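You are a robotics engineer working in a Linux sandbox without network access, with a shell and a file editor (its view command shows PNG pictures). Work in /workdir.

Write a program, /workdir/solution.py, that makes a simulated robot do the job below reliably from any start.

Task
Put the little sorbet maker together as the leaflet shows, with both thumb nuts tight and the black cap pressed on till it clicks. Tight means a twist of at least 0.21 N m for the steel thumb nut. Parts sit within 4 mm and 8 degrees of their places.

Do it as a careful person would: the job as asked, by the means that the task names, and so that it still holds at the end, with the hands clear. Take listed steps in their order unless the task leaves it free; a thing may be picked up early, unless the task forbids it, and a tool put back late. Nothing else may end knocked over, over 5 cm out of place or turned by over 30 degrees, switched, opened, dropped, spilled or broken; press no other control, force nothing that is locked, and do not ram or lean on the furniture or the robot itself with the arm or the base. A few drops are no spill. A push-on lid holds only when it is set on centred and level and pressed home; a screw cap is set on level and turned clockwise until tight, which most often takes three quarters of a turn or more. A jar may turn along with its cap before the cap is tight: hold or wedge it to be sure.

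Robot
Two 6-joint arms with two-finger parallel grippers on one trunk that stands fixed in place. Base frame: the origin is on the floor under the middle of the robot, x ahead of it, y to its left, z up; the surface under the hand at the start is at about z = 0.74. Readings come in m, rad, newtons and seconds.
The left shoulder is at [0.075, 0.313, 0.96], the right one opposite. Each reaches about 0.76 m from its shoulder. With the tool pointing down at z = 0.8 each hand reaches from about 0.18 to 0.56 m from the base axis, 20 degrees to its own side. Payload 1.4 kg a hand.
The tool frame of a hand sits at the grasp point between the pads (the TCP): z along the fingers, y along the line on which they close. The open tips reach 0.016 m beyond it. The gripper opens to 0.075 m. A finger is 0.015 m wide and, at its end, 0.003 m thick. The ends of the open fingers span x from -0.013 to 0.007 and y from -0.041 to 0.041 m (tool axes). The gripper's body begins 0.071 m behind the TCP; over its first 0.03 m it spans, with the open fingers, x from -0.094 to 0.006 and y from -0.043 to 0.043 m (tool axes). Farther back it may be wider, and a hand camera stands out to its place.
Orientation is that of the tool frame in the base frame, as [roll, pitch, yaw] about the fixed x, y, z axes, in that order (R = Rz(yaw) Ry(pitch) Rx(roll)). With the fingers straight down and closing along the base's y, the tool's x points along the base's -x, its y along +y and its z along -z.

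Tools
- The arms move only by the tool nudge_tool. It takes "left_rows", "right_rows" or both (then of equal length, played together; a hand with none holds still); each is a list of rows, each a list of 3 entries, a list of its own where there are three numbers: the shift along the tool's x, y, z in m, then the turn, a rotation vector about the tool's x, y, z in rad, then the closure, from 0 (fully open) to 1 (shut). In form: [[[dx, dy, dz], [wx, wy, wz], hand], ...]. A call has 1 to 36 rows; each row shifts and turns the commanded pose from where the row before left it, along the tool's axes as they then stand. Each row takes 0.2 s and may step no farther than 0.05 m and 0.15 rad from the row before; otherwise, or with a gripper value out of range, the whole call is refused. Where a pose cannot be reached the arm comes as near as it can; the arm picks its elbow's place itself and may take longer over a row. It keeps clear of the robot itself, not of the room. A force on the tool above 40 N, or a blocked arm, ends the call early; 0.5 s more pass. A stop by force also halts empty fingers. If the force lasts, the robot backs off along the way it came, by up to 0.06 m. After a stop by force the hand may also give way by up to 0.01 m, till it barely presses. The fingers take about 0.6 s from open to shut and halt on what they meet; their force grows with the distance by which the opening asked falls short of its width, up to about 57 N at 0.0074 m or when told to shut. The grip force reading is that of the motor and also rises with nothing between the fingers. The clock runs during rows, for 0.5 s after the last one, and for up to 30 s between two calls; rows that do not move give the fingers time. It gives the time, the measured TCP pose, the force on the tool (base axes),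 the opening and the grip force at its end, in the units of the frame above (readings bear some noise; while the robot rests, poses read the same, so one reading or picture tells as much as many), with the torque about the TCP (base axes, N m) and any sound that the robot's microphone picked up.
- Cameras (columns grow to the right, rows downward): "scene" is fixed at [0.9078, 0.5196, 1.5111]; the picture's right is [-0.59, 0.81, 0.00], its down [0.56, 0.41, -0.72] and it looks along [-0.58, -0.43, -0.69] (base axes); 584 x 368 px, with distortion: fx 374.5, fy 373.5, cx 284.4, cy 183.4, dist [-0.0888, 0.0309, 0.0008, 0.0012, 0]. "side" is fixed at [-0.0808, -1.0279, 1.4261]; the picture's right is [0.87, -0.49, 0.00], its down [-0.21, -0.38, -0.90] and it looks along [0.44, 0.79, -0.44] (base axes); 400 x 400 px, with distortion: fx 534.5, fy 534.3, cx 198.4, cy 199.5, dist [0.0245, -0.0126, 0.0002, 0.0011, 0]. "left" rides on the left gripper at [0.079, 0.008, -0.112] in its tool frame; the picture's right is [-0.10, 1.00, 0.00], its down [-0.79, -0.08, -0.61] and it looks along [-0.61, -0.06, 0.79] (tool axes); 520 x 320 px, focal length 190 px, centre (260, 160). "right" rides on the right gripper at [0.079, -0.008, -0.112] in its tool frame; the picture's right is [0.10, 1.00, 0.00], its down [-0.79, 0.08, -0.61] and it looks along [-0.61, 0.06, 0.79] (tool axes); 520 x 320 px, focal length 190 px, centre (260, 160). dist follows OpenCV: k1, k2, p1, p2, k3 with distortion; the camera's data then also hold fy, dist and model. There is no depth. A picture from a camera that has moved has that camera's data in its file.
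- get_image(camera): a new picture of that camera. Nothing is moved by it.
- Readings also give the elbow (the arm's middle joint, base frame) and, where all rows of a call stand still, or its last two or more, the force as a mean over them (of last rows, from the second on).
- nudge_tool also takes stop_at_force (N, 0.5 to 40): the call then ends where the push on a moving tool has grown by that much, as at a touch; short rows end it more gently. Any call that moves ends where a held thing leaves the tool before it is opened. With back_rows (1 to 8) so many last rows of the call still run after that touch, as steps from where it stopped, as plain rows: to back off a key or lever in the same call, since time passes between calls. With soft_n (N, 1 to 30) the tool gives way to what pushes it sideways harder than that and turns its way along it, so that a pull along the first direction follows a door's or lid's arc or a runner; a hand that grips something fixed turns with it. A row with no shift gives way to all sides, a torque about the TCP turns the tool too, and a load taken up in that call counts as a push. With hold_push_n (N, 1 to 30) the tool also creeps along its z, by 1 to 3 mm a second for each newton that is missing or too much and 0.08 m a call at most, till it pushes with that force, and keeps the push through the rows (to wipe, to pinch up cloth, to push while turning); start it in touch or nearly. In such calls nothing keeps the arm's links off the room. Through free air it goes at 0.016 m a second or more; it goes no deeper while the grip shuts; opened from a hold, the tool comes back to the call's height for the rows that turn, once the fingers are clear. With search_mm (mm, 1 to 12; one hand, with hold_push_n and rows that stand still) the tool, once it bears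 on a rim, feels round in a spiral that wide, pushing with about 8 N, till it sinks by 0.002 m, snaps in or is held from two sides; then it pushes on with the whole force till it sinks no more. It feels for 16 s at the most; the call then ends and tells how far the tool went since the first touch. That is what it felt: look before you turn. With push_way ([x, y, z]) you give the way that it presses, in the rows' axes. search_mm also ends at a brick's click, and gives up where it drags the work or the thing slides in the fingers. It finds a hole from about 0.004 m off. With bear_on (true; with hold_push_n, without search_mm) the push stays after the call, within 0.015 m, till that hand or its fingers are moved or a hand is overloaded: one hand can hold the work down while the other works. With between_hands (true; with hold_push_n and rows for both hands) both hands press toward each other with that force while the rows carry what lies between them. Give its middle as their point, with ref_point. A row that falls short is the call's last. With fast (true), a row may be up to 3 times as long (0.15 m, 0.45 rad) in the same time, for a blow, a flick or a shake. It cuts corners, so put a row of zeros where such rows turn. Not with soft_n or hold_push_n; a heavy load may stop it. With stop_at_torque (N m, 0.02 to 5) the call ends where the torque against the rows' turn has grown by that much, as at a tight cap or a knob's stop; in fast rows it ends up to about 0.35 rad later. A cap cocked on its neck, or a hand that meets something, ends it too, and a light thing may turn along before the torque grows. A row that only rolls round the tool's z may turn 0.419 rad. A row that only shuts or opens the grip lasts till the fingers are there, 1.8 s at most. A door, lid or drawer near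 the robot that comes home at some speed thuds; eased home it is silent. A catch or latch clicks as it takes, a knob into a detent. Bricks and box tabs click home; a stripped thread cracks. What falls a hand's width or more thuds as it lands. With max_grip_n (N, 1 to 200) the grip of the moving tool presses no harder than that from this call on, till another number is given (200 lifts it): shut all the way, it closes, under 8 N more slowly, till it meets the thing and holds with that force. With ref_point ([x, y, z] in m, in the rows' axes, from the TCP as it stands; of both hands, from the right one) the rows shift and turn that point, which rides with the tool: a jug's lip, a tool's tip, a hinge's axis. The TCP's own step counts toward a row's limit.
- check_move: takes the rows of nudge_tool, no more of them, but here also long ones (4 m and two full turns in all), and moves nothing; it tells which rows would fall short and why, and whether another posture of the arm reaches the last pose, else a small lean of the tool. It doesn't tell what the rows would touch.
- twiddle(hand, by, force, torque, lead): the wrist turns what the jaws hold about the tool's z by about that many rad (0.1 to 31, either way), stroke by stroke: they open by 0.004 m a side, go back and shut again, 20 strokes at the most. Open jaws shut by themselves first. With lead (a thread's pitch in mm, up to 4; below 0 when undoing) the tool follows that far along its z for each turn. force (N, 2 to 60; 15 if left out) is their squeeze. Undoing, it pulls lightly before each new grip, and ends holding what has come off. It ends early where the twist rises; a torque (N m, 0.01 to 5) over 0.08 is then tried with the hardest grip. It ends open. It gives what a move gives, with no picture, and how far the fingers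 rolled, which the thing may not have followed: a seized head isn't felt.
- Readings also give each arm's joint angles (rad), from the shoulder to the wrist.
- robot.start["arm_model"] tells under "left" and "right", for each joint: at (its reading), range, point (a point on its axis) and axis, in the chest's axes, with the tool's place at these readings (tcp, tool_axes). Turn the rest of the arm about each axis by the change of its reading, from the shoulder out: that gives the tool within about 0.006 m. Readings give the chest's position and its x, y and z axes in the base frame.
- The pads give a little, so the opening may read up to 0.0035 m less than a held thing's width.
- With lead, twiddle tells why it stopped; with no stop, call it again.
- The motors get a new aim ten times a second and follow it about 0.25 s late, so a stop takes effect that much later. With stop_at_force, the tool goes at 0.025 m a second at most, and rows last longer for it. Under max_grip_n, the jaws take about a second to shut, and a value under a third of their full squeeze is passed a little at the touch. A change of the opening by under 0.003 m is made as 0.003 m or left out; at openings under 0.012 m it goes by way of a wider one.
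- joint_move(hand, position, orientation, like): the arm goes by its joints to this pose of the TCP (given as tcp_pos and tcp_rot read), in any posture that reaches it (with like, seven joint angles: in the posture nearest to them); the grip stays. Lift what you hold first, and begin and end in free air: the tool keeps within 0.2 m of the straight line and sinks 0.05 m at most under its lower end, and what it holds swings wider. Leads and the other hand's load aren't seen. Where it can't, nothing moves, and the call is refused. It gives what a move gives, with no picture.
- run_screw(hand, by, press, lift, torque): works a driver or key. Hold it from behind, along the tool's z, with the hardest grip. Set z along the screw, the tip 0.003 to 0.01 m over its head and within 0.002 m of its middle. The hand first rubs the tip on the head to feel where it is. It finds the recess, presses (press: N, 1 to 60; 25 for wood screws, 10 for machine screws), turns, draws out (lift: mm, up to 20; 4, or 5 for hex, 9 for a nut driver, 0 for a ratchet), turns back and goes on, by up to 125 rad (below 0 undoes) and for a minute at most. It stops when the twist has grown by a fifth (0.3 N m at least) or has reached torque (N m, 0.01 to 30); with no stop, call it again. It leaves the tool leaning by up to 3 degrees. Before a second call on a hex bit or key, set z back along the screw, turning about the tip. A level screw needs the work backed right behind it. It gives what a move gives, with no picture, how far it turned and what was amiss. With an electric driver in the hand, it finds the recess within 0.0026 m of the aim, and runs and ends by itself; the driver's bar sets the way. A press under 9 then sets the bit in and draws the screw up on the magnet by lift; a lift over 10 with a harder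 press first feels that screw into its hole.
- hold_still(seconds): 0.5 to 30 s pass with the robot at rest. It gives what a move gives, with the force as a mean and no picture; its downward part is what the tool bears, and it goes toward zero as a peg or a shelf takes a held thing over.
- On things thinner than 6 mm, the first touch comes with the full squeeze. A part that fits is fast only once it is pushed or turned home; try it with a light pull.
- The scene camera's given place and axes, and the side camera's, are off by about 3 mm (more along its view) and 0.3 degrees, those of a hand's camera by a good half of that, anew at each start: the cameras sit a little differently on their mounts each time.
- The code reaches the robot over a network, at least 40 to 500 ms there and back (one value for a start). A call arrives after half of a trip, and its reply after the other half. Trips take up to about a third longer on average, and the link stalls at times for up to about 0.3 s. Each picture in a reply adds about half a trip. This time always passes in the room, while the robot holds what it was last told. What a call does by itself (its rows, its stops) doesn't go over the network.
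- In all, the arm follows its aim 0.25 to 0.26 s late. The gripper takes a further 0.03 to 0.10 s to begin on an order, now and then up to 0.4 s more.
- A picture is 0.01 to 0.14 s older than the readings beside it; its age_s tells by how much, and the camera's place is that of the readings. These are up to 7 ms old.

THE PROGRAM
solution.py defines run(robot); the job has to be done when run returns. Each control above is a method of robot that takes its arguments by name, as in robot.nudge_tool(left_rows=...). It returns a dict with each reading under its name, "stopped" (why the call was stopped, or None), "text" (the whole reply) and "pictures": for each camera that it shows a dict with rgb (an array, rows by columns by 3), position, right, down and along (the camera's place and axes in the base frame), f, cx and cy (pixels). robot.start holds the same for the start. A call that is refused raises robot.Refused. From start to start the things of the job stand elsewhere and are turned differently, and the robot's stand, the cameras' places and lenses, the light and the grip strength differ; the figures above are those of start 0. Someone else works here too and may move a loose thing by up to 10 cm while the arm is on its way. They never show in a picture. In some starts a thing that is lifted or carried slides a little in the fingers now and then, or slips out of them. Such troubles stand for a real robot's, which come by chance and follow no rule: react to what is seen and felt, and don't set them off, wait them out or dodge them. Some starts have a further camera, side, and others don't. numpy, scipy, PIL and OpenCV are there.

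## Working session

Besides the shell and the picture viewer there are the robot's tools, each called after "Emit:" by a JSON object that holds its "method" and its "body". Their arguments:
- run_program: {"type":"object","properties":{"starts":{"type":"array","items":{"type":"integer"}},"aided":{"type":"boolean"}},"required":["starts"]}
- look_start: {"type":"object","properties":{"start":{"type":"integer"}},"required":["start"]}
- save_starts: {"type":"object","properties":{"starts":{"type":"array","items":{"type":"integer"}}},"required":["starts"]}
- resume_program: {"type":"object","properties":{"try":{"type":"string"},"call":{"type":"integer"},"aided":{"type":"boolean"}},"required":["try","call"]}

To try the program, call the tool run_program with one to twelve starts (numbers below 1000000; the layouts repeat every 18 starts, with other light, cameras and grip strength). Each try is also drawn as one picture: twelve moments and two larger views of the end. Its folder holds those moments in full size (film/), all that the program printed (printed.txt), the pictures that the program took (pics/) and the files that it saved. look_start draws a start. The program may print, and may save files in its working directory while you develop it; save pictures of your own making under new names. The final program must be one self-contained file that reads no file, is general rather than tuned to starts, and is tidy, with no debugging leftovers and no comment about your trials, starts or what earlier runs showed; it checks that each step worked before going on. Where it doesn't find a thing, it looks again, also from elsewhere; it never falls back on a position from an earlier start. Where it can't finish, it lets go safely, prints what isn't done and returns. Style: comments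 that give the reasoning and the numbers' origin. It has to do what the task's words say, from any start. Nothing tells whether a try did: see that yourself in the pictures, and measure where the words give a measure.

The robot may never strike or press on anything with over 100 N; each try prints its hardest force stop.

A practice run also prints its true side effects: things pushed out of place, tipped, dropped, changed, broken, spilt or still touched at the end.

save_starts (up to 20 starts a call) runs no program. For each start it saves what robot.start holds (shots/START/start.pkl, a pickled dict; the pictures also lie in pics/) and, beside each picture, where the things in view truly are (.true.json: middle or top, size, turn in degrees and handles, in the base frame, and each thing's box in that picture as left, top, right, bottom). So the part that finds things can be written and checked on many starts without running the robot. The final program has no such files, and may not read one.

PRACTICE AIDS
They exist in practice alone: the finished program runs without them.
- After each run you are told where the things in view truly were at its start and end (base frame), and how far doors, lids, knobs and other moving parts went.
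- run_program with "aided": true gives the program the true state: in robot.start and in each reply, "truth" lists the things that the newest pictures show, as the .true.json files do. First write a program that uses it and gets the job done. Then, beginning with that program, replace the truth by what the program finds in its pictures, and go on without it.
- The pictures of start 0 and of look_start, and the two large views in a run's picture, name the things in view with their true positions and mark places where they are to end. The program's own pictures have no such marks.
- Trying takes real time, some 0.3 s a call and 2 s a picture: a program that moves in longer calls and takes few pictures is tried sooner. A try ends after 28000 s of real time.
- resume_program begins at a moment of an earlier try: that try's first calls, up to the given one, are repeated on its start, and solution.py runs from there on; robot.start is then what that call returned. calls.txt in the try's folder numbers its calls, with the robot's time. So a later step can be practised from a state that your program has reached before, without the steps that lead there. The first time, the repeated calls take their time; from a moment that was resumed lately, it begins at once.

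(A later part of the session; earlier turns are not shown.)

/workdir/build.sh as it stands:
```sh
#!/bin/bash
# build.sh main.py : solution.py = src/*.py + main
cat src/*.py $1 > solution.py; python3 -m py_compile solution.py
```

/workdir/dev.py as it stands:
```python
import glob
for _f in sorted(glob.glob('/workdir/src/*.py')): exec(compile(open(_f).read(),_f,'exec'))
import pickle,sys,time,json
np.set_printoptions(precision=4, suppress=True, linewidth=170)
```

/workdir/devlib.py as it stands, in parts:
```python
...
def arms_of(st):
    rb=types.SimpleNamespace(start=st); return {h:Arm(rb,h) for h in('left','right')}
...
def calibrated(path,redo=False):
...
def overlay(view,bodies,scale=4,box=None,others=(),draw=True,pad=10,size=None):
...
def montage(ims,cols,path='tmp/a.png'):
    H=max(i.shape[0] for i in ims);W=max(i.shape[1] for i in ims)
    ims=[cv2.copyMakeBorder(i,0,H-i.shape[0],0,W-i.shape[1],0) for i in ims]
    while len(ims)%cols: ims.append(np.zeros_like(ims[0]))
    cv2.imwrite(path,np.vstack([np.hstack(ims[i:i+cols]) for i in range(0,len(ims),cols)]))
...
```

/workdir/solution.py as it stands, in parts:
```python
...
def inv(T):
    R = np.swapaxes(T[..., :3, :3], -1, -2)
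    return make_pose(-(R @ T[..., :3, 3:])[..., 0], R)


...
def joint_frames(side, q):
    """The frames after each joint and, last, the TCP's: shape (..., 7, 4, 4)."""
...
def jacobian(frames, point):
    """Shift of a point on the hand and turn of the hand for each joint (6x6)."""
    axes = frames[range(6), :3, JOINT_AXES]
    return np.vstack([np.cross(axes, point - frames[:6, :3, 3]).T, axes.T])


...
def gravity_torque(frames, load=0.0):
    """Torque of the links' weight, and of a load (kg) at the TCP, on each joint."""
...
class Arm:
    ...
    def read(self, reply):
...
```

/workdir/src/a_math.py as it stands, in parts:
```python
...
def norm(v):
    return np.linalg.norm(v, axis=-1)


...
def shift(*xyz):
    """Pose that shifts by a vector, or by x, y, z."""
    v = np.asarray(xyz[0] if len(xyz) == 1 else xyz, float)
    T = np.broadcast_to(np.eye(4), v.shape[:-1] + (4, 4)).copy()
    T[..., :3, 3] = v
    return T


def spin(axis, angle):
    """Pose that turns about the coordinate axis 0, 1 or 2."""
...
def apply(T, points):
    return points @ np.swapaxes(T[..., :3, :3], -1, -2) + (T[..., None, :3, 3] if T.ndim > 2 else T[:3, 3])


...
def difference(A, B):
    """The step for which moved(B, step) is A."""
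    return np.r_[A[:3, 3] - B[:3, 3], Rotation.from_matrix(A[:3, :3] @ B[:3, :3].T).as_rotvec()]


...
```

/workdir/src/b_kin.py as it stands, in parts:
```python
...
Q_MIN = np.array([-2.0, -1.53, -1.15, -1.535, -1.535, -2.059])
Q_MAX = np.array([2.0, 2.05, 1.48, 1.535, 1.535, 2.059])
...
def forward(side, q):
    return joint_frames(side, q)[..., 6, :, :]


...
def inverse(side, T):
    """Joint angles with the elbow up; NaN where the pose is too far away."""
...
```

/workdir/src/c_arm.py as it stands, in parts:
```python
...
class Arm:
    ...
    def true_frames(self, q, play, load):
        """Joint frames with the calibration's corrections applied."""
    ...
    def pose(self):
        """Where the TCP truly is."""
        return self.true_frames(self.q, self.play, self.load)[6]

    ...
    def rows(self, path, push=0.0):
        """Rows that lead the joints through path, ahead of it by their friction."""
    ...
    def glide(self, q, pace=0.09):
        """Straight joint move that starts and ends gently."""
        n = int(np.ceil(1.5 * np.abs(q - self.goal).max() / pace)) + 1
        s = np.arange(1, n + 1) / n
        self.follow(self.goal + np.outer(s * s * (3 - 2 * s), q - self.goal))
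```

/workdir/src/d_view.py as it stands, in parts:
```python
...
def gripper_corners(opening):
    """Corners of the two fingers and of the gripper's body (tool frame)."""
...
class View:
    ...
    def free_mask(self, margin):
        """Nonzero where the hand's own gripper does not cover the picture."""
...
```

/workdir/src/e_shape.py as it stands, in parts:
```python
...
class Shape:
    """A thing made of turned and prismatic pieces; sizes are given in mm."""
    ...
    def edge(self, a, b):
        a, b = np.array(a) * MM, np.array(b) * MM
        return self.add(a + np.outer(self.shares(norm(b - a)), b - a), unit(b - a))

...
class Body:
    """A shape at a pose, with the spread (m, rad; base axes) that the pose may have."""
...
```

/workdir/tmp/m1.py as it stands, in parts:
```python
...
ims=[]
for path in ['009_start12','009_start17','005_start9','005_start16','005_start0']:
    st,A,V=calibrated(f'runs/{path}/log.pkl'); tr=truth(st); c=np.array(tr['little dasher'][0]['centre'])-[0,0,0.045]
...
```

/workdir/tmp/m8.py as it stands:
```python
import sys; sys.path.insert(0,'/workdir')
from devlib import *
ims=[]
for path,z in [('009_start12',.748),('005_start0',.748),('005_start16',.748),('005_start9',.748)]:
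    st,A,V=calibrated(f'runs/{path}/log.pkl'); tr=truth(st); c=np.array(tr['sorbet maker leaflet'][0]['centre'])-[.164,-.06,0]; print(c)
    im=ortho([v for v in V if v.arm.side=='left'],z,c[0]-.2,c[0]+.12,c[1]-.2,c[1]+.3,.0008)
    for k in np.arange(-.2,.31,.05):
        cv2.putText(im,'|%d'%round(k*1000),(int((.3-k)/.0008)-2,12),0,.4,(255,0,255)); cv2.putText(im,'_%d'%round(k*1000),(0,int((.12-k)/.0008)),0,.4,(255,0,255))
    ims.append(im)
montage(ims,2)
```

View /workdir/tmp/a.png

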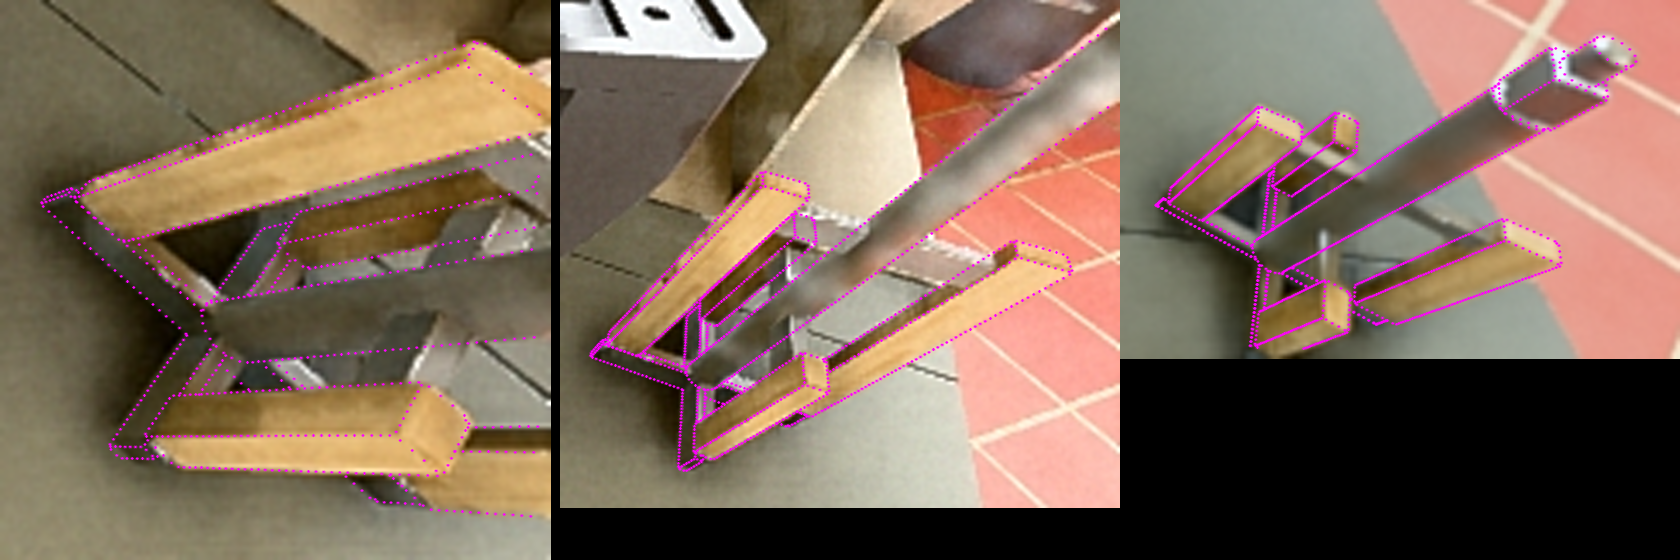

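```bash
cd /workdir; cat >> devlib.py <<'E'
def layout(s):
    out={}
    for f in glob.glob(f'/workdir/shots/{s}/pics/*.true.json'):
        j=json.load(open(f)); j=j if isinstance(j,list) else j.get('things',j)
        for t in j:
            l=out.setdefault(t['name'],[])
            if not any(np.allclose(t['centre'],u['centre']) for u in l): l.append(t)
    return out
E
python3 - <<'E'
from devlib import *
N=['little sorbet pail','little cream can','little dasher','can lid','iron bridge','little crank','steel thumb nut','shaft cap','sorbet maker leaflet','brass column']
for s in range(18):
    L=layout(s); o=[]
    for n in N:
        for t in L.get(n,[]):
            c=t['centre']; o.append('%s %d,%d'%(n.split()[-1][:3],c[0]*1e3,c[1]*1e3)+(' y%d'%t['yaw'] if n in(N[0],N[2],N[4],N[5]) else '')+(' T%d'%t['tilt'] if t['tilt'] and 'leaf' not in n else ''))
    print(s,'|'.join(o))
print({n:(t[0]['centre'],t[0]['size'],t[0]['yaw']) for s in (0,) for n,t in layout(s).items() if n not in N[:8]})
E
sed -i "s/tr\['sorbet maker leaflet'\]\[0\]\['centre'\])-\[.164,-.06,0\]/{12:[.565,.277],0:[.515,.277],16:[.465,.127],9:[.465,.227]}[int(path.split('start')[1])])/" tmp/m8.py; python3 tmp/m8.py
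```

```text
0 pai 402,-28 y167|can 459,-221|das 480,-342 y96|lid 323,-235|bri 518,274 y-90|cra 394,426 y-178 T9|nut 444,323|nut 345,334 T63|cap 309,197|col 368,495
1 pai 484,-27 y-6|can 568,-229|das 448,-298 y-99|lid 436,-186|bri 565,277 y-90|cra 374,142 y-40 T9|nut 353,234|nut 473,279|cap 476,205|col 418,495
2 pai 486,90 y164|can 502,-145|das 466,-273 y-10|lid 360,-144|bri 569,331 y-94|cra 349,365 y-44 T9|nut 456,276|nut 510,265|cap 517,366|col 418,545
3 pai 415,-84 y-92|can 296,-386|das 415,-418 y-10|lid 258,-204|bri 460,173 y-86|cra 241,53 y131 T86|nut 332,349|nut 369,189|cap 275,2|lea 629,117|col 318,395
4 pai 398,59 y106|can 498,-169|das 526,-321 y83|lid 371,-192|bri 548,273 y-90|cra 469,314 y63 T9|nut 587,-7|nut 599,69|cap 368,218|col 418,495
5 pai 398,-53 y-87|can 426,-233|das 405,-379 y13|lid 281,-301|bri 476,227 y-90|cra 281,355 y47 T9|nut 362,172|nut 262,49|cap 355,290|lea 629,167|col 318,445
6 pai 447,-120 y-16|can 545,-328|das 430,-463 y150|lid 387,-302|bri 565,131 y-90|cra 468,295 y-29 T86|nut 373,29|nut 348,277|cap 368,84|col 418,345
7 pai 461,59 y-93|can 501,-175|das 348,-221 y116|lid 283,36|bri 515,327 y-90|cra 295,231 y-92 T9|nut 466,337|nut 313,408|cap 299,136|lea 679,267|col 368,545
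8 pai 353,59 y-34|can 483,-187|das 446,-314 y95|lid 341,-195|bri 492,329 y-102 T18|cra 360,444 y179 T16|nut 293,285|nut 371,497|cap 393,253|lea 679,267|col 368,545
9 pai 322,-36 y160|can 446,-223|das 339,-375 y-116|lid 308,-221|bri 465,227 y-90|cra 383,176 y-27 T9|nut 387,384|nut 272,243|cap 499,27|lea 629,167|col 318,445
10 pai 406,-141 y-98|can 249,-221|das 360,-490 y68|lid 403,-357|bri 465,127 y-90|cra 400,61 y93|nut 412,144|nut 238,-51|cap 281,276|col 318,345
11 pai 468,8 y154|can 523,-202|das 521,-333 y-56|lid 372,-270|bri 555,272 y-85|cra 397,306 y120 T16|nut 346,445|nut 446,205|cap 348,215|col 418,495
12 pai 479,15 y-10|can 542,-178|das 538,-321 y91|lid 405,-173|bri 565,277 y-90|cra 505,251 y-118|nut 500,395|nut 432,241|cap 354,288|lea 729,217|col 418,495
13 pai 511,-5 y-87|can 545,-215|das 416,-313 y106|lid 357,-107|bri 565,277 y-90|cra 484,287 y-64 T9|nut 381,193 T90|nut 372,40|cap 496,191|lea 729,217|col 418,495
14 pai 421,14 y-91|can 406,-219|das 308,-325 y173|lid 244,-103|bri 419,268 y-79 T25|cra 287,406 y-116 T9|nut 370,423|nut 261,48|cap 269,239|lea 629,217|col 318,495
15 pai 478,12 y-102|can 579,-185|das 569,-322 y-31|lid 436,-215|bri 561,273 y-82 T4|cra 385,252 y-92 T9|nut 384,172|nut 627,-54|cap 434,248|col 468,495
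16 pai 418,-176 y-83|can 407,-384|das 273,-444 y137|lid 254,-159|bri 474,122 y-92|cra 271,-26 y-48 T9|nut 354,55|nut 259,134|cap 294,215 T27|lea 629,67|col 318,345
17 pai 452,17 y-94|can 498,-209|das 475,-329 y-157|lid 346,-185|bri 445,290 y-124 T27|cra 306,-30 y-73 T9|nut 294,316|nut 287,255|cap 302,121|lea 679,217|col 368,495
{'brass column': ([0.368, 0.495, 0.79], [0.025, 0.025, 0.084], -90.0), 'roof knob': ([0.368, 0.54, 0.763], [0.029, 0.029, 0.03], -90.0), 'feeder flower': ([0.368, 0.58, 0.763], [0.028, 0.028, 0.027], -90.0), 'feeder roof': ([0.488, 0.533, 0.757], [0.136, 0.136, 0.034], -90.0)}
[0.565 0.277]
[0.515 0.277]
[0.465 0.127]
[0.465 0.227]
```

View /workdir/tmp/a.png

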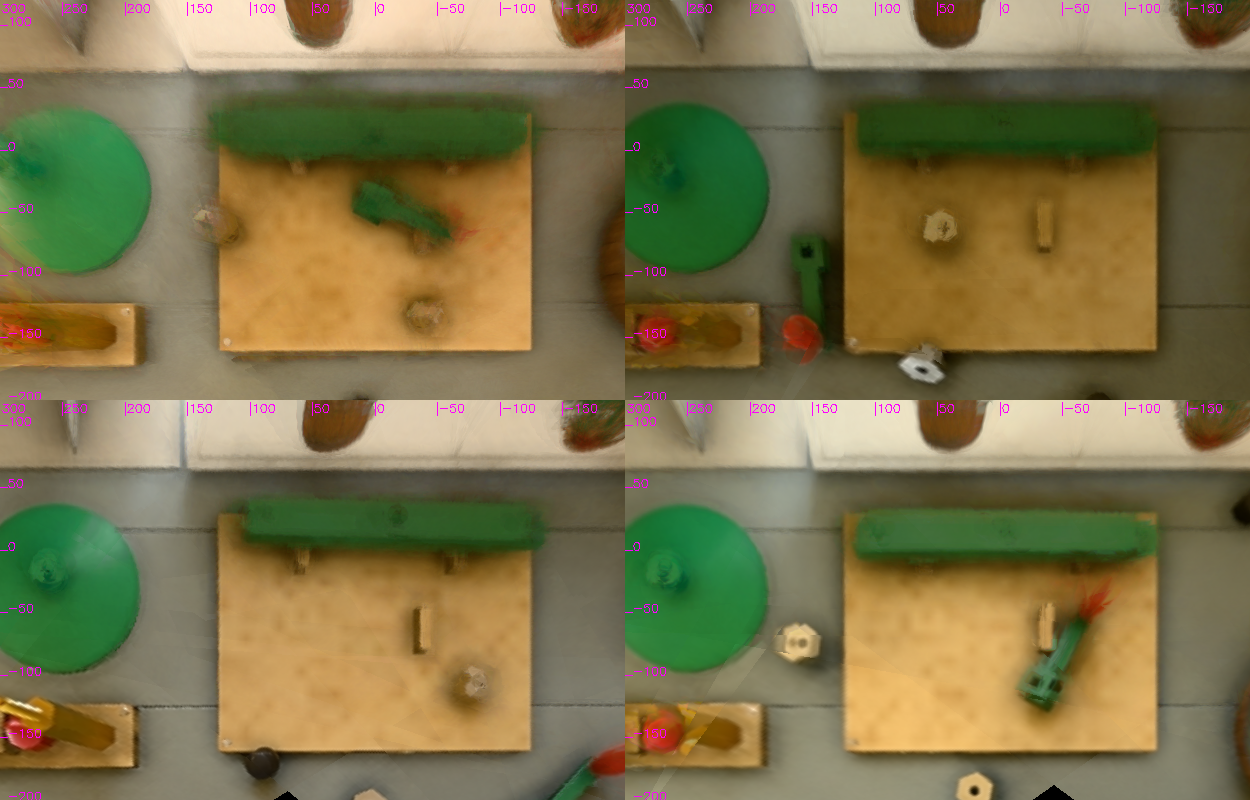

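```bash
cd /workdir
cat > tmp/m9.py <<'E'
import sys; sys.path.insert(0,'/workdir')
from devlib import *
ims=[]
for path in ['009_start12','009_start17']:
  st,A,V=calibrated(f'runs/{path}/log.pkl')
  for v in [v for v in V if v.tag=='hand'][:(4 if '12' in path else 0)]:
    a=A['left']; F=a.true_frames(v.l['q']['left'],np.zeros(6),0); T=F[6]
    S=Shape('h',3)
    for c in gripper_corners(v.l['op']['left']):
        h=ConvexHull(c)
        for s,n,e in zip(h.simplices,h.neighbors,h.equations):
            for k in range(3):
                if abs(e[:3]@h.equations[n[k]][:3])<.99: S.edge(*(np.delete(c[s],k,0)*1e3))
    C=Shape('c',3).box((79-21,79+21),(7-21,7+21),(-112-23,-112+10))
    ims.append(overlay(v,[Body(S,T),Body(C,T)],size=640,pad=45))
  if '12' in path:
    for v in [v for v in V if v.tag=='fingers']+[V[0]]:
        im=v.rgb[...,::-1].copy(); m=v.free_mask(0); cv2.drawContours(im,cv2.findContours(m,cv2.RETR_LIST,cv2.CHAIN_APPROX_NONE)[0],-1,(255,0,255),1); ims.append(cv2.resize(cv2.rotate(im,cv2.ROTATE_180),None,fx=1.23,fy=1.23))
montage(ims[:4],2); montage(ims[5:],2,'tmp/b.png')
E
python3 tmp/m9.py
```

```text
(no output)
```

View /workdir/tmp/a.png

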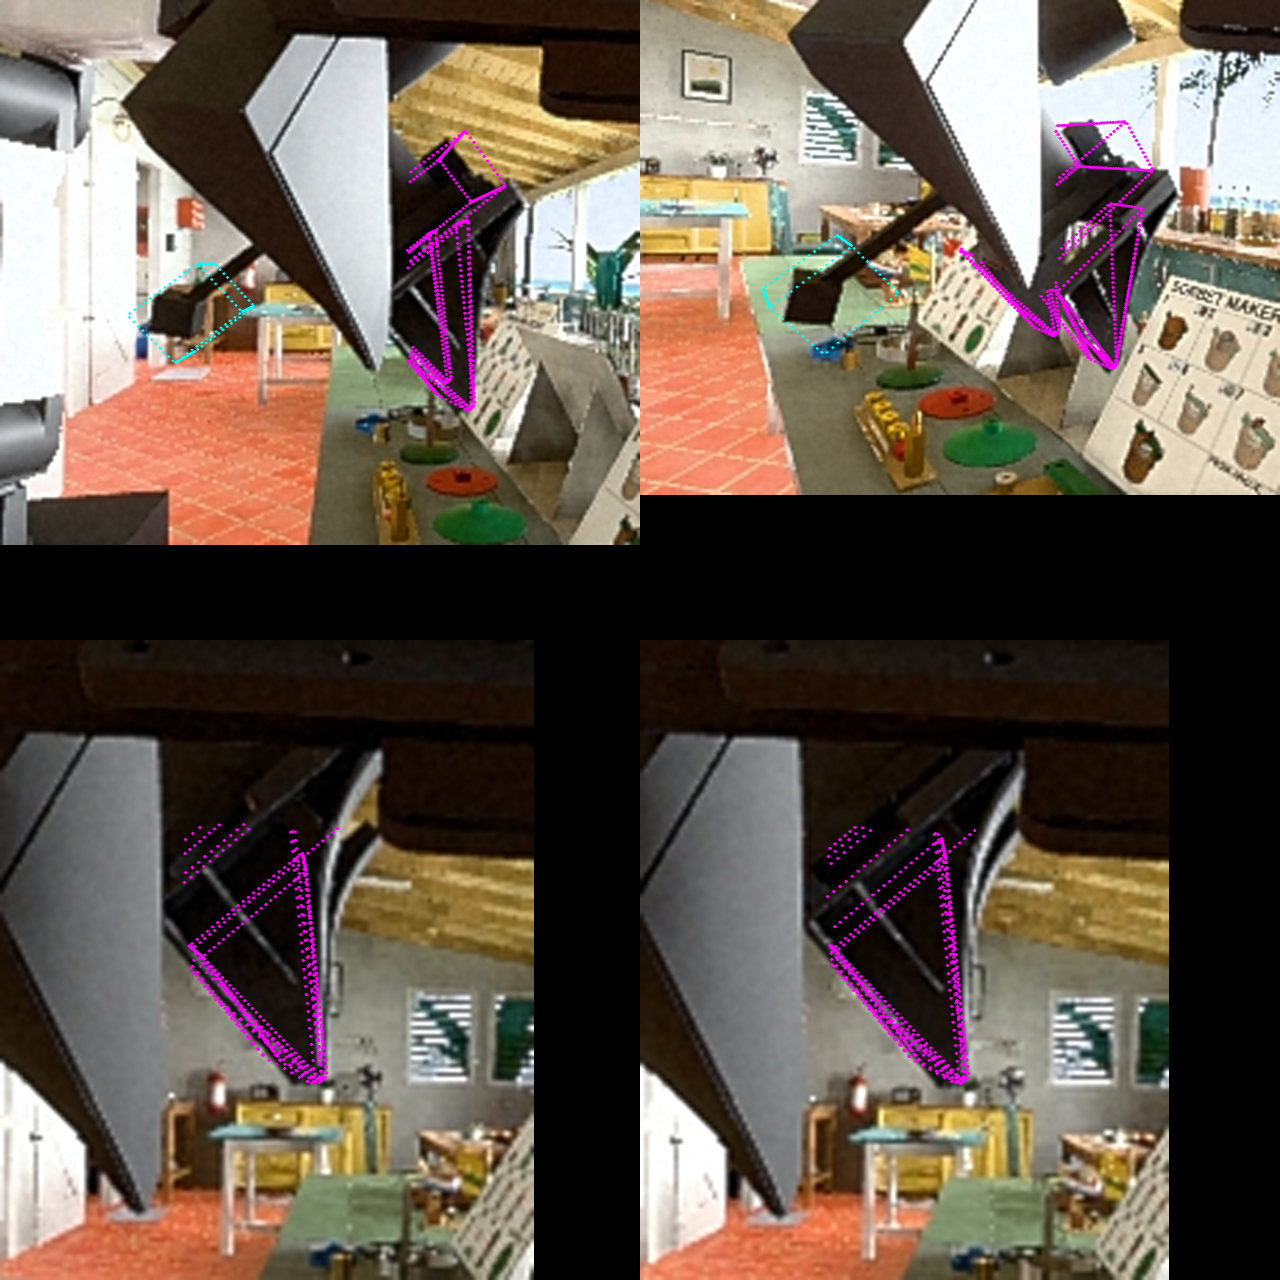

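View /workdir/tmp/b.png

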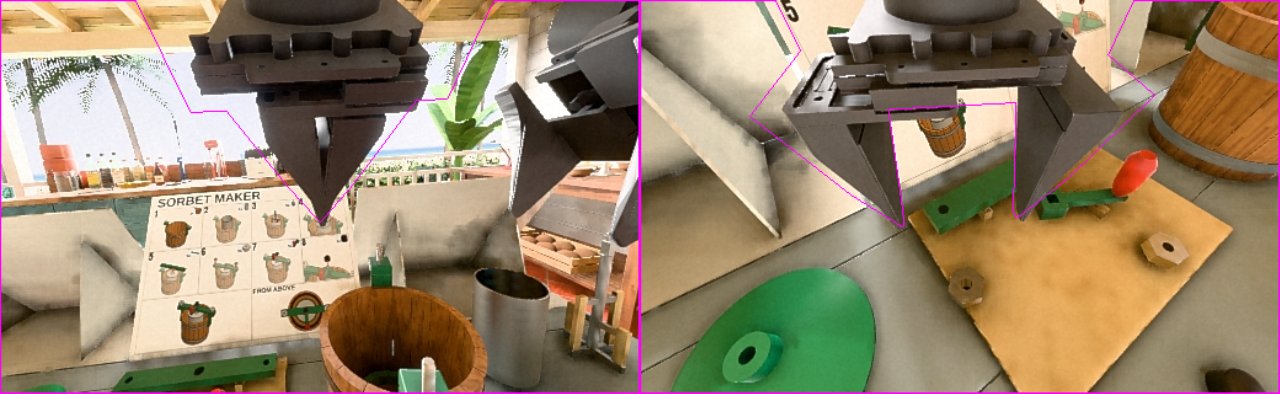

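```bash
cd /workdir; cat > tmp/k1.py <<'E'
import sys; sys.path.insert(0,'/workdir')
from devlib import *
for s in (0,1,9,16):
    st,log=pickle.load(open(f'runs/005_start{s}/log.pkl','rb')); A=arms_of(st)
    for h in A:
        a=A[h]; X=[];Y=[];G=[]
        for l in log:
            if l['h']!=h: continue
            a.read(l['r']); sg=np.array([-1,1,1,1,1,-1] if h=='left' else [1,1,1,1,-1,1])
            d=(l['cmd'][0]-np.array(l['r'][h+'_joint angles'])[[0,1,3,4,5,6]])*sg
            F=joint_frames(h,a.q); tau=jacobian(F,F[6,:3,3]).T@np.r_[a.force,a.torque]; X.append(d);Y.append(tau);G.append(gravity_torque(F))
        X,Y,G=map(np.array,(X,Y,G)); o=[]
        for j in range(6):
            M=np.c_[X[:,j],np.ones(len(X))]; c=np.linalg.lstsq(M,Y[:,j],rcond=None)[0]; o.append('K%.1f c%.2f r%.2f/%.2f d%.0f+-%.0f'%(c[0],c[1],(Y[:,j]-M@c).std(),Y[:,j].std(),X[:,j].mean()*1e3,X[:,j].std()*1e3))
        print(s,h[0],' | '.join(o))
E
python3 tmp/k1.py; ls runs/008_start1; sed -n 1,60p runs/008_start1/solution.py | head -0; tail -40 runs/008_start1/solution.py
```

```text
0 l K-52.0 c0.07 r0.33/0.46 d-1+-6 | K43.9 c0.32 r0.72/0.90 d-0+-12 | K-98.9 c0.45 r1.44/1.85 d1+-12 | K-4.8 c0.29 r1.44/1.44 d-3+-8 | K4.9 c0.03 r0.17/0.18 d1+-7 | K-11.3 c0.05 r0.16/0.18 d-1+-8
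0 r K-47.5 c-0.02 r0.46/0.53 d1+-6 | K42.9 c0.25 r0.72/0.85 d-1+-11 | K-78.5 c0.16 r1.47/1.76 d0+-12 | K36.8 c0.13 r1.24/1.29 d-0+-10 | K3.3 c-0.05 r0.19/0.19 d2+-9 | K-17.7 c-0.00 r0.12/0.18 d1+-8
1 l K-31.8 c0.02 r0.37/0.43 d-2+-7 | K44.2 c0.10 r0.74/0.89 d-1+-11 | K-51.4 c0.24 r1.71/1.87 d4+-14 | K26.3 c0.26 r1.46/1.48 d-4+-8 | K6.2 c0.03 r0.18/0.19 d1+-7 | K-15.6 c0.01 r0.14/0.17 d-1+-6
1 r K-44.9 c-0.02 r0.33/0.41 d1+-5 | K51.8 c0.23 r0.66/0.85 d-2+-10 | K-131.3 c0.19 r1.02/1.84 d1+-12 | K103.6 c0.14 r1.10/1.37 d-0+-8 | K2.7 c-0.03 r0.16/0.16 d2+-8 | K-14.5 c-0.03 r0.14/0.18 d-0+-7
9 l K-48.1 c0.11 r0.35/0.44 d-1+-5 | K28.4 c0.26 r0.81/0.90 d-1+-14 | K-77.8 c0.57 r1.33/1.73 d2+-14 | K40.2 c0.40 r1.31/1.34 d-1+-8 | K6.7 c0.03 r0.12/0.13 d-0+-7 | K-12.8 c0.02 r0.14/0.17 d-1+-6
9 r K-27.1 c-0.05 r0.40/0.42 d1+-5 | K48.2 c-0.06 r0.73/0.89 d2+-11 | K-98.7 c-0.76 r1.30/1.82 d-5+-13 | K40.1 c-0.20 r1.28/1.35 d3+-11 | K3.2 c-0.03 r0.14/0.14 d1+-8 | K-11.5 c-0.04 r0.14/0.16 d-1+-7
16 l K-19.1 c0.07 r0.31/0.34 d-1+-7 | K16.7 c0.19 r0.94/0.97 d-0+-12 | K-52.5 c0.37 r1.54/1.69 d2+-13 | K-21.6 c0.16 r1.31/1.32 d-4+-8 | K-0.9 c0.04 r0.13/0.13 d0+-8 | K-7.6 c0.03 r0.15/0.16 d-0+-8
16 r K-26.2 c-0.18 r0.32/0.35 d1+-5 | K36.4 c0.01 r0.68/0.79 d1+-11 | K-102.0 c-0.43 r0.99/1.68 d-2+-13 | K80.9 c-0.23 r0.95/1.18 d1+-9 | K-1.3 c-0.05 r0.12/0.13 d2+-8 | K-9.9 c-0.04 r0.09/0.11 d0+-7
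calls.txt
film
film.png
pics
printed.txt
solution.py
    return np.stack([swing, shoulder, elbow, pitch - shoulder - elbow, yaw, roll], -1)


def joint_room(q):
    """Distance to the nearest joint limit (rad); below zero out of reach."""
    return np.nan_to_num(np.minimum(q - Q_MIN, Q_MAX - q), nan=-1).min(-1)


def gravity_torque(frames, load=0.0):
    """Torque of the links' weight, and of a load (kg) at the TCP, on each joint."""
    origins = frames[:, :3, 3]
    centres = np.vstack([(origins[1:5] + origins[2:6]) / 2, apply(frames[6], np.array([-0.04, 0, -0.09])), origins[6]])
    weights = -9.81 * np.outer(np.r_[LINK_MASS, load], EZ)
    first = [0, 0, 1, 2, 3, 4]
    return np.array([frames[j, :3, JOINT_AXES[j]] @ np.cross(centres[k:] - origins[j], weights[k:]).sum(0)
                     for j, k in enumerate(first)])

import pickle
np.set_printoptions(suppress=True,linewidth=150)
def run(robot):
    h='left'; r=robot.start; rng=np.random.default_rng(0)
    def rd(r): return make_pose(r[h+'_tcp_pos'],Rotation.from_euler('xyz',r[h+'_tcp_rot']).as_matrix())
    T=shift(0.5,0.15,1.0)@spin(2,-0.4)@spin(1,-0.7)@spin(1,np.pi)
    robot.joint_move(hand=h,position=T[:3,3].tolist(),orientation=Rotation.from_matrix(T[:3,:3]).as_euler('xyz').tolist())
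    q0=inverse(h,T); log={}
    s=np.array([1,1,1,-1,1,1.])
    pats={'dith1':[-20,18,-16,14,-12,9,-6,3,0],'dith2':[-20,-20,15,15,-12,-12,9,9,-5,-5,0],'dith3':[-19,18,-17,16,-15,14,-13,12,-11,10,-9,8,-7,6,-5,4,-2,0],'over':[-30,-30,-10,10,0],
    'slow':[-30,-30]+list(range(-28,1,2)),'hold':[-30,-30,-15,0,0,0,0,0]}
    for name,pat in pats.items():
        o=[]
        for k in range(14):
            q=q0+rng.normal(0,0.003,6); rows=[]
            for a in pat:
                B=forward(h,q+s*a*0.001);D=inv(T)@B;T=B
                rows.append([D[:3,3].tolist(),Rotation.from_matrix(D[:3,:3]).as_rotvec().tolist(),0])
            r=robot.nudge_tool(left_rows=rows)
            o.append(np.r_[(q-inverse(h,rd(r)))*s,rd(r)[:3,3]-T[:3,3]]*1000)
        o=np.array(o)[1:]
        if name=='hold': print(np.round(o,1))
        print(name,np.round(o.mean(0),1),np.round(o.std(0),1))
```

```bash
cd /workdir; cat > t3.py <<'E'
import pickle,copy
def hand_pose(p,az,pitch,roll=0): return shift(np.array(p,float))@spin(2,az)@spin(1,-pitch)@spin(2,roll)@spin(1,np.pi)
def run(robot):
    A={h:Arm(robot,h) for h in('left','right')}; log=[]; rng=np.random.default_rng(0)
    park={h:inverse(h,hand_pose([0.26,sg*0.55,1.05],sg*0.8,0.5)) for h,sg in(('left',1),('right',-1))}
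    mid={h:inverse(h,hand_pose([0.42,sg*0.2,1.05],-sg*0.2,0.6)) for h,sg in(('left',1),('right',-1))}
    for h,o,n,other in(('left','right',350,park),('right','left',100,park),('right','left',200,mid)):
        a=A[h]; A[o].glide(other[o]); a.glide(mid[h])
        for k in range(n):
            while True:
                q=rng.uniform(Q_MIN+.03,Q_MAX-.03); T=forward(h,q); p=T[:3,3]
                if other is mid:
                    if norm(p-A[o].pose[:3,3])<0.2 and T[2,2]<0: break
                elif 0.08<p[0]<0.36 and 0.75<p[2]<1.2 and abs(p[1])<0.6 and T[2,2]<0.1: break
            s=np.linspace(0,1,37)[1:]**0.6; path=a.goal+np.outer(s,q-a.goal); rows=[]; P=a.aim
            for B in forward(h,path):
                d=difference(inv(P)@B,np.eye(4)); rows.append([d[:3].tolist(),d[3:].tolist(),0]); P=B
            try: t=robot.check_move(**{h+'_rows':rows})['text']
            except robot.Refused as e: t='REFUSED '+str(e)
            log.append((h,path,A[o].q.copy(),t))
    pickle.dump(log,open('log.pkl','wb'))
E
./build.sh t3.py
```

```text
(no output)
```

Emit:
{"method": "run_program", "body": {"starts": [1], "aided": true}}

```text
start 1: the program ran to its end; ended at 274 s after 656 calls; force stops 0; side effects: none; picture: runs/010_start1/film.png
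truly, at the start (base frame, m): little sorbet pail middle [0.484, -0.027, 0.838], turned -6.0 degrees; little cream can middle [0.568, -0.229, 0.807], turned -98.0 degrees; little dasher middle [0.448, -0.298, 0.838], turned -99.0 degrees; can lid middle [0.436, -0.186, 0.753], turned -89.0 degrees; iron bridge middle [0.565, 0.277, 0.766], turned -90.0 degrees; little crank middle [0.374, 0.142, 0.769], turned -40.0 degrees; steel thumb nut middle [0.353, 0.234, 0.749], turned 141.0 degrees; steel thumb nut middle [0.473, 0.279, 0.757], turned -106.0 degrees; shaft cap middle [0.476, 0.205, 0.758], turned -140.0 degrees; brass column middle [0.418, 0.495, 0.79], turned -90.0 degrees
truly, at the end (base frame, m): little sorbet pail middle [0.484, -0.027, 0.838], turned -6.0 degrees; little cream can middle [0.568, -0.229, 0.807], turned -98.0 degrees; little dasher middle [0.448, -0.298, 0.838], turned -99.0 degrees; can lid middle [0.436, -0.186, 0.753], turned -89.0 degrees; iron bridge middle [0.565, 0.277, 0.766], turned -90.0 degrees; little crank middle [0.374, 0.142, 0.769], turned -40.0 degrees; steel thumb nut middle [0.353, 0.234, 0.749], turned 141.0 degrees; steel thumb nut middle [0.473, 0.279, 0.757], turned -106.0 degrees; shaft cap middle [0.476, 0.205, 0.758], turned -140.0 degrees; sorbet maker leaflet middle [0.729, 0.217, 0.873], turned -90.0 degrees; brass column middle [0.418, 0.495, 0.79], turned -90.0 degrees; jalousie leaflet middle [0.731, -0.207, 0.873], turned 90.0 degrees; roof knob middle [0.418, 0.54, 0.763], turned -90.0 degrees
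```

```bash
cd /workdir; python3 - <<'E'
from devlib import *
import re,collections
log=pickle.load(open('runs/010_start1/log.pkl','rb'))
c=collections.Counter(re.sub(r'[-\d.]+','N',t)[:150] for _,_,_,t in log)
for k,n in c.most_common(12): print(n,k)
print([t for _,_,_,t in log if 'short' in t][0][:900])
E
```

```text
413 every row is in reach
10 left hand would fall short: row N, N (row N: the arm would meet the robot's body; short by N m and N rad; no clear posture reaches the last pose from 
9 left hand would fall short: row N, N, N, N, N, N, N, N, N, N (row N: the arm would meet the robot's body; short by N m and N rad; no clear posture rea
9 left hand would fall short: row N, N, N, N, N, N, N, N, N, N, N (row N: the arm would meet the robot's body; short by N m and N rad; no clear posture 
8 left hand would fall short: row N, N, N, N, N, N, N, N (row N: the arm would meet the robot's body; short by N m and N rad; no clear posture reaches t
7 left hand would fall short: row N, N, N, N, N, N, N, N, N, N, N, N, N, N, N, N, N, N (row N: the arm would meet the robot's body; short by N m and N r
7 left hand would fall short: row N, N, N, N, N, N, N, N, N, N, N, N (row N: the arm would meet the robot's body; short by N m and N rad; no clear postu
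7 left hand would fall short: row N (row N: the arm would meet the robot's body; short by N m and N rad; no clear posture reaches the last pose from her
7 left hand would fall short: row N, N, N, N, N, N, N, N, N, N, N, N, N, N, N, N, N, N, N, N, N, N, N (row N: the arm would meet the robot's body; short
7 left hand would fall short: row N, N, N, N (row N: the arm would meet the robot's body; short by N m and N rad; no clear posture reaches the last pose
6 left hand would fall short: row N, N, N, N, N, N, N, N, N, N, N, N, N, N, N, N, N (row N: the arm would meet the robot's body; short by N m and N rad;
6 left hand would fall short: row N, N, N (row N: the arm would meet the robot's body; short by N m and N rad; no clear posture reaches the last pose fr
left hand would fall short: row 19, 20, 21, 22, 23, 24, 25, 26, 27, 28, 29, 30, 31, 32, 33, 34, 35, 36 (row 19: the arm would meet the robot's body; short by 0.011 m and 0.052 rad; no clear posture reaches the last pose from here)
```

```bash
cd /workdir; cat > tmp/p1.py <<'E'
import sys; sys.path.insert(0,'/workdir')
from devlib import *
import re,collections
log=pickle.load(open('runs/010_start1/log.pkl','rb'))
print(collections.Counter(re.findall(r'row \d+: ([^;]*)',t)[0] if 'short' in t else t[:30] for *_,t in log))
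rows=[]
for k,(h,path,qo,t) in enumerate(log[:450]):
    if 'body' not in t: continue
    i=int(re.findall(r'row (\d+):',t)[0])-1; q=path[i]; F=joint_frames(h,q); T=F[6]
    sg=np.array([1,1 if h=='left' else -1,1])
    rows.append((apply(T,np.array([.079,0,-.112]))*sg,T[:3,3]*sg,F[5,:3,3]*sg,q))
rows.sort(key=lambda r:r[0][2])
for r in rows[::3]: print(*(np.round(x*1e3).astype(int) for x in r[:3]),np.round(r[3],1))
E
python3 tmp/p1.py
```

```text
Counter({'every row is in reach': 413, "the arm would meet the robot's body": 183, 'the arm would meet the other arm': 53, "the arm can't take that pose from this posture": 1})
[ 74 256 683] [179 342 666] [172 191 747] [-0.8  1.2  0.8  0.3  1.  -1.3]
[121 313 739] [238 298 670] [184 429 767] [ 0.8  1.1  1.  -0.4 -0.9  0.1]
[216 194 764] [300 149 665] [196  61 770] [ 1.1  1.   0.7 -0.3 -0.8 -0.5]
[199 -70 777] [ 183 -196  829] [307 -79 856] [-1.   1.1  0.2 -1.3 -1.2 -0.9]
[308 300 802] [239 406 749] [193 241 765] [-0.4  1.2  0.8  0.6  1.1  1.6]
[ 300 -275  832] [ 191 -352  865] [ 266 -224  952] [-1.2  1.1 -0.6  0.  -1.   1. ]
[ 91 447 836] [209 391 796] [166 461 947] [ 1.   0.1  1.   0.5 -0.7  1.3]
[182 334 840] [295 375 774] [266 234 868] [ 0.3  0.5  1.1 -0.3 -0.9 -0.4]
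[180 366 843] [252 459 771] [306 340 882] [0.2 0.5 0.9 0.1 0.8 0.1]
[166 362 847] [215 429 738] [239 266 788] [-0.2  1.   1.  -0.1  1.   0.6]
[ 247 -191  853] [ 277 -322  824] [ 141 -256  907] [ 1.4  1.2 -0.6 -0.1 -0.6 -1. ]
[ 274 -160  858] [ 147 -187  900] [251 -57 941] [-1.1  0.7  0.5 -0.8 -1.4  1.2]
[ 246 -257  859] [ 121 -308  881] [ 228 -229  989] [ 1.3  1.2 -1.   0.9  1.1 -1.3]
[113 129 863] [249 141 848] [157  88 983] [-1.1  0.1  0.9  0.5  0.9 -1. ]
[256 207 865] [200 188 741] [257  73 855] [-0.9  0.9  0.4  0.9  0.   0.8]
[ 178 -109  866] [ 314 -107  884] [188 -68 994] [-1.2  0.5  0.4 -0.1  0.9 -1. ]
[117 389 872] [244 339 857] [186 462 962] [-0.9  0.2  0.9  0.8  1.  -1. ]
[166 442 876] [219 340 802] [220 365 972] [-0.4 -0.1  1.1  0.6  0.4 -1.4]
[148 -25 877] [ 160 -149  934] [ 69 -12 985] [ 1.5  0.3  0.9 -1.2 -0.4 -0.5]
[254 183 882] [253 255 766] [189  99 799] [-1.   1.1  0.6  0.9  0.8  0.8]
[234 -17 886] [335 -51 800] [ 187 -131  832] [-1.3  1.1 -0.2  0.6  1.2  0.7]
[ 64 465 891] [173 406 831] [160 557 913] [ 1.2  0.7  0.5  1.3 -0.6  1.1]
[204 150 896] [180 175 763] [302 237 867] [-0.3  0.7  0.7  0.8 -0.4 -0.9]
[152   5 899] [249 -68 835] [ 131 -118  949] [ 1.4  0.7  0.   0.6 -0.9 -0. ]
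[245  77 900] [259 -36 824] [171 -12 969] [ 1.2  0.4  0.7  0.  -0.3 -0.8]
[  61 -215  902] [ 179 -266  854] [ 132 -227 1015] [-1.4  1.1 -0.8  0.9  0.5 -1. ]
[205 265 910] [177 158 829] [327 212 893] [-0.3  0.7  0.5  1.2 -0.8  0.6]
[134 245 917] [210 313 826] [200 331 996] [ 0.2 -0.4  1.2  0.5  0.  -0.6]
[210 562 920] [157 513 804] [282 450 904] [0.6 0.6 0.6 0.9 0.5 1.5]
[240 295 922] [223 302 786] [224 428 903] [-0.7  0.4  0.9  0.6  0.4  1. ]
[ 114 -243  922] [ 167 -317  820] [ 243 -204  926] [-1.2  1.1 -0.5  0.3 -0.4 -1.5]
[165 440 925] [104 498 816] [ 48 481 978] [ 1.6 -0.1  1.1  0.4 -0.1 -1.1]
[179 277 925] [196 404 876] [ 148  352 1033] [-0.5 -0.9  1.3  0.7 -0.3  1. ]
[206 273 937] [221 319 808] [220 158 869] [-0.7  0.7  0.8  0.8  0.7  0.5]
[143 340 938] [177 236 856] [272 367 914] [ 0.3  0.6  0.8  1.1 -0.8  0.6]
[223 326 942] [225 314 805] [226 193 927] [-0.6  0.3  1.   0.6  0.4  0.9]
[196 374 944] [109 479 937] [  98  332 1026] [ 0.7 -1.5  1.4  0.8  0.9 -1.6]
[210 426 952] [265 385 833] [143 503 865] [ 1.2  0.7  0.8  0.7 -1.  -0.8]
[ 213 -198  955] [ 200 -150  827] [ 308 -103  952] [-1.   1.  -0.5  1.3 -0.5 -1.8]
[212 163 965] [199 128 833] [308 238 907] [0.2 0.5 0.7 0.8 0.7 0.7]
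[258 139 970] [270 160 835] [189  34 920] [-1.1  0.6  0.5  0.9  0.6  0.9]
[158  76 972] [198  45 845] [220 -42 992] [-1.1  0.6  0.1  1.1  0.1 -0.1]
[234 153 978] [192 102 858] [322 209 893] [0.3 0.7 0.5 1.1 0.9 0.5]
[104 -52 983] [ 202 -138  940] [  46 -172 1004] [-1.6  0.9 -0.4  1.   1.2  0.1]
[183 366 985] [198 433 866] [267 285 919] [-0.1  0.4  0.9  0.8  0.9  0.4]
[240 -47 988] [211 -25 856] [107 -67 986] [-1.4  0.6  0.2  1.   0.4  1.5]
[125 213 995] [187 314 927] [ 161  295 1096] [-0.1 -0.8  0.9  1.2  0.4 -1.1]
[ 119  273 1003] [188 198 912] [ 181  186 1084] [ 0.8 -0.5  0.9  0.9 -0.  -0.2]
[ 200  185 1006] [153 161 879] [  67  188 1026] [-1.5 -0.7  1.2  0.9  0.2  1.6]
[  73  345 1012] [168 441 984] [ 116  376 1135] [ 0.9 -1.   0.9  0.9 -0.1  0.2]
[ 158  100 1013] [116  21 909] [273  80 946] [-0.8  0.6  0.4  1.1 -1.1 -0.4]
[  56  344 1016] [155 379 928] [ 158  367 1100] [ 0.6 -0.7  0.9  1.1 -0.   0.3]
[ 123  194 1018] [189 264 920] [ 174  297 1088] [-0.  -0.7  1.   1.1  0.  -1. ]
[ 106  317 1026] [205 294 934] [ 213  372 1087] [-0.4 -0.4  0.8  1.1  0.5 -0.2]
[  76  299 1030] [165 207 979] [ 134  253 1142] [ 0.6 -0.9  0.8  1.1  0.2 -0.1]
[ 174  116 1037] [223 159 917] [ 62 158 976] [-1.6 -0.2  1.2  0.8  1.   1.8]
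[ 184  336 1049] [195 247 946] [ 100  239 1089] [ 1.  -1.   1.   1.1 -0.3 -1.2]
[ 129  361 1061] [161 432 949] [142 262 970] [-0.4 -0.2  1.3  1.1  1.1  0.7]
[   5  -89 1078] [ 141  -73 1089] [  13   25 1149] [ 1.7 -0.2  0.5  0.5 -1.2  1.8]
[ -64  257 1513] [ -31  171 1614] [ -20  151 1443] [ 1.1 -0.9 -0.3 -0.4 -0.1  0.9]
[  31  162 1563] [ -85  146 1635] [ -59  139 1465] [ 0.9 -0.8 -0.6 -0.5  0.3 -0.7]
```

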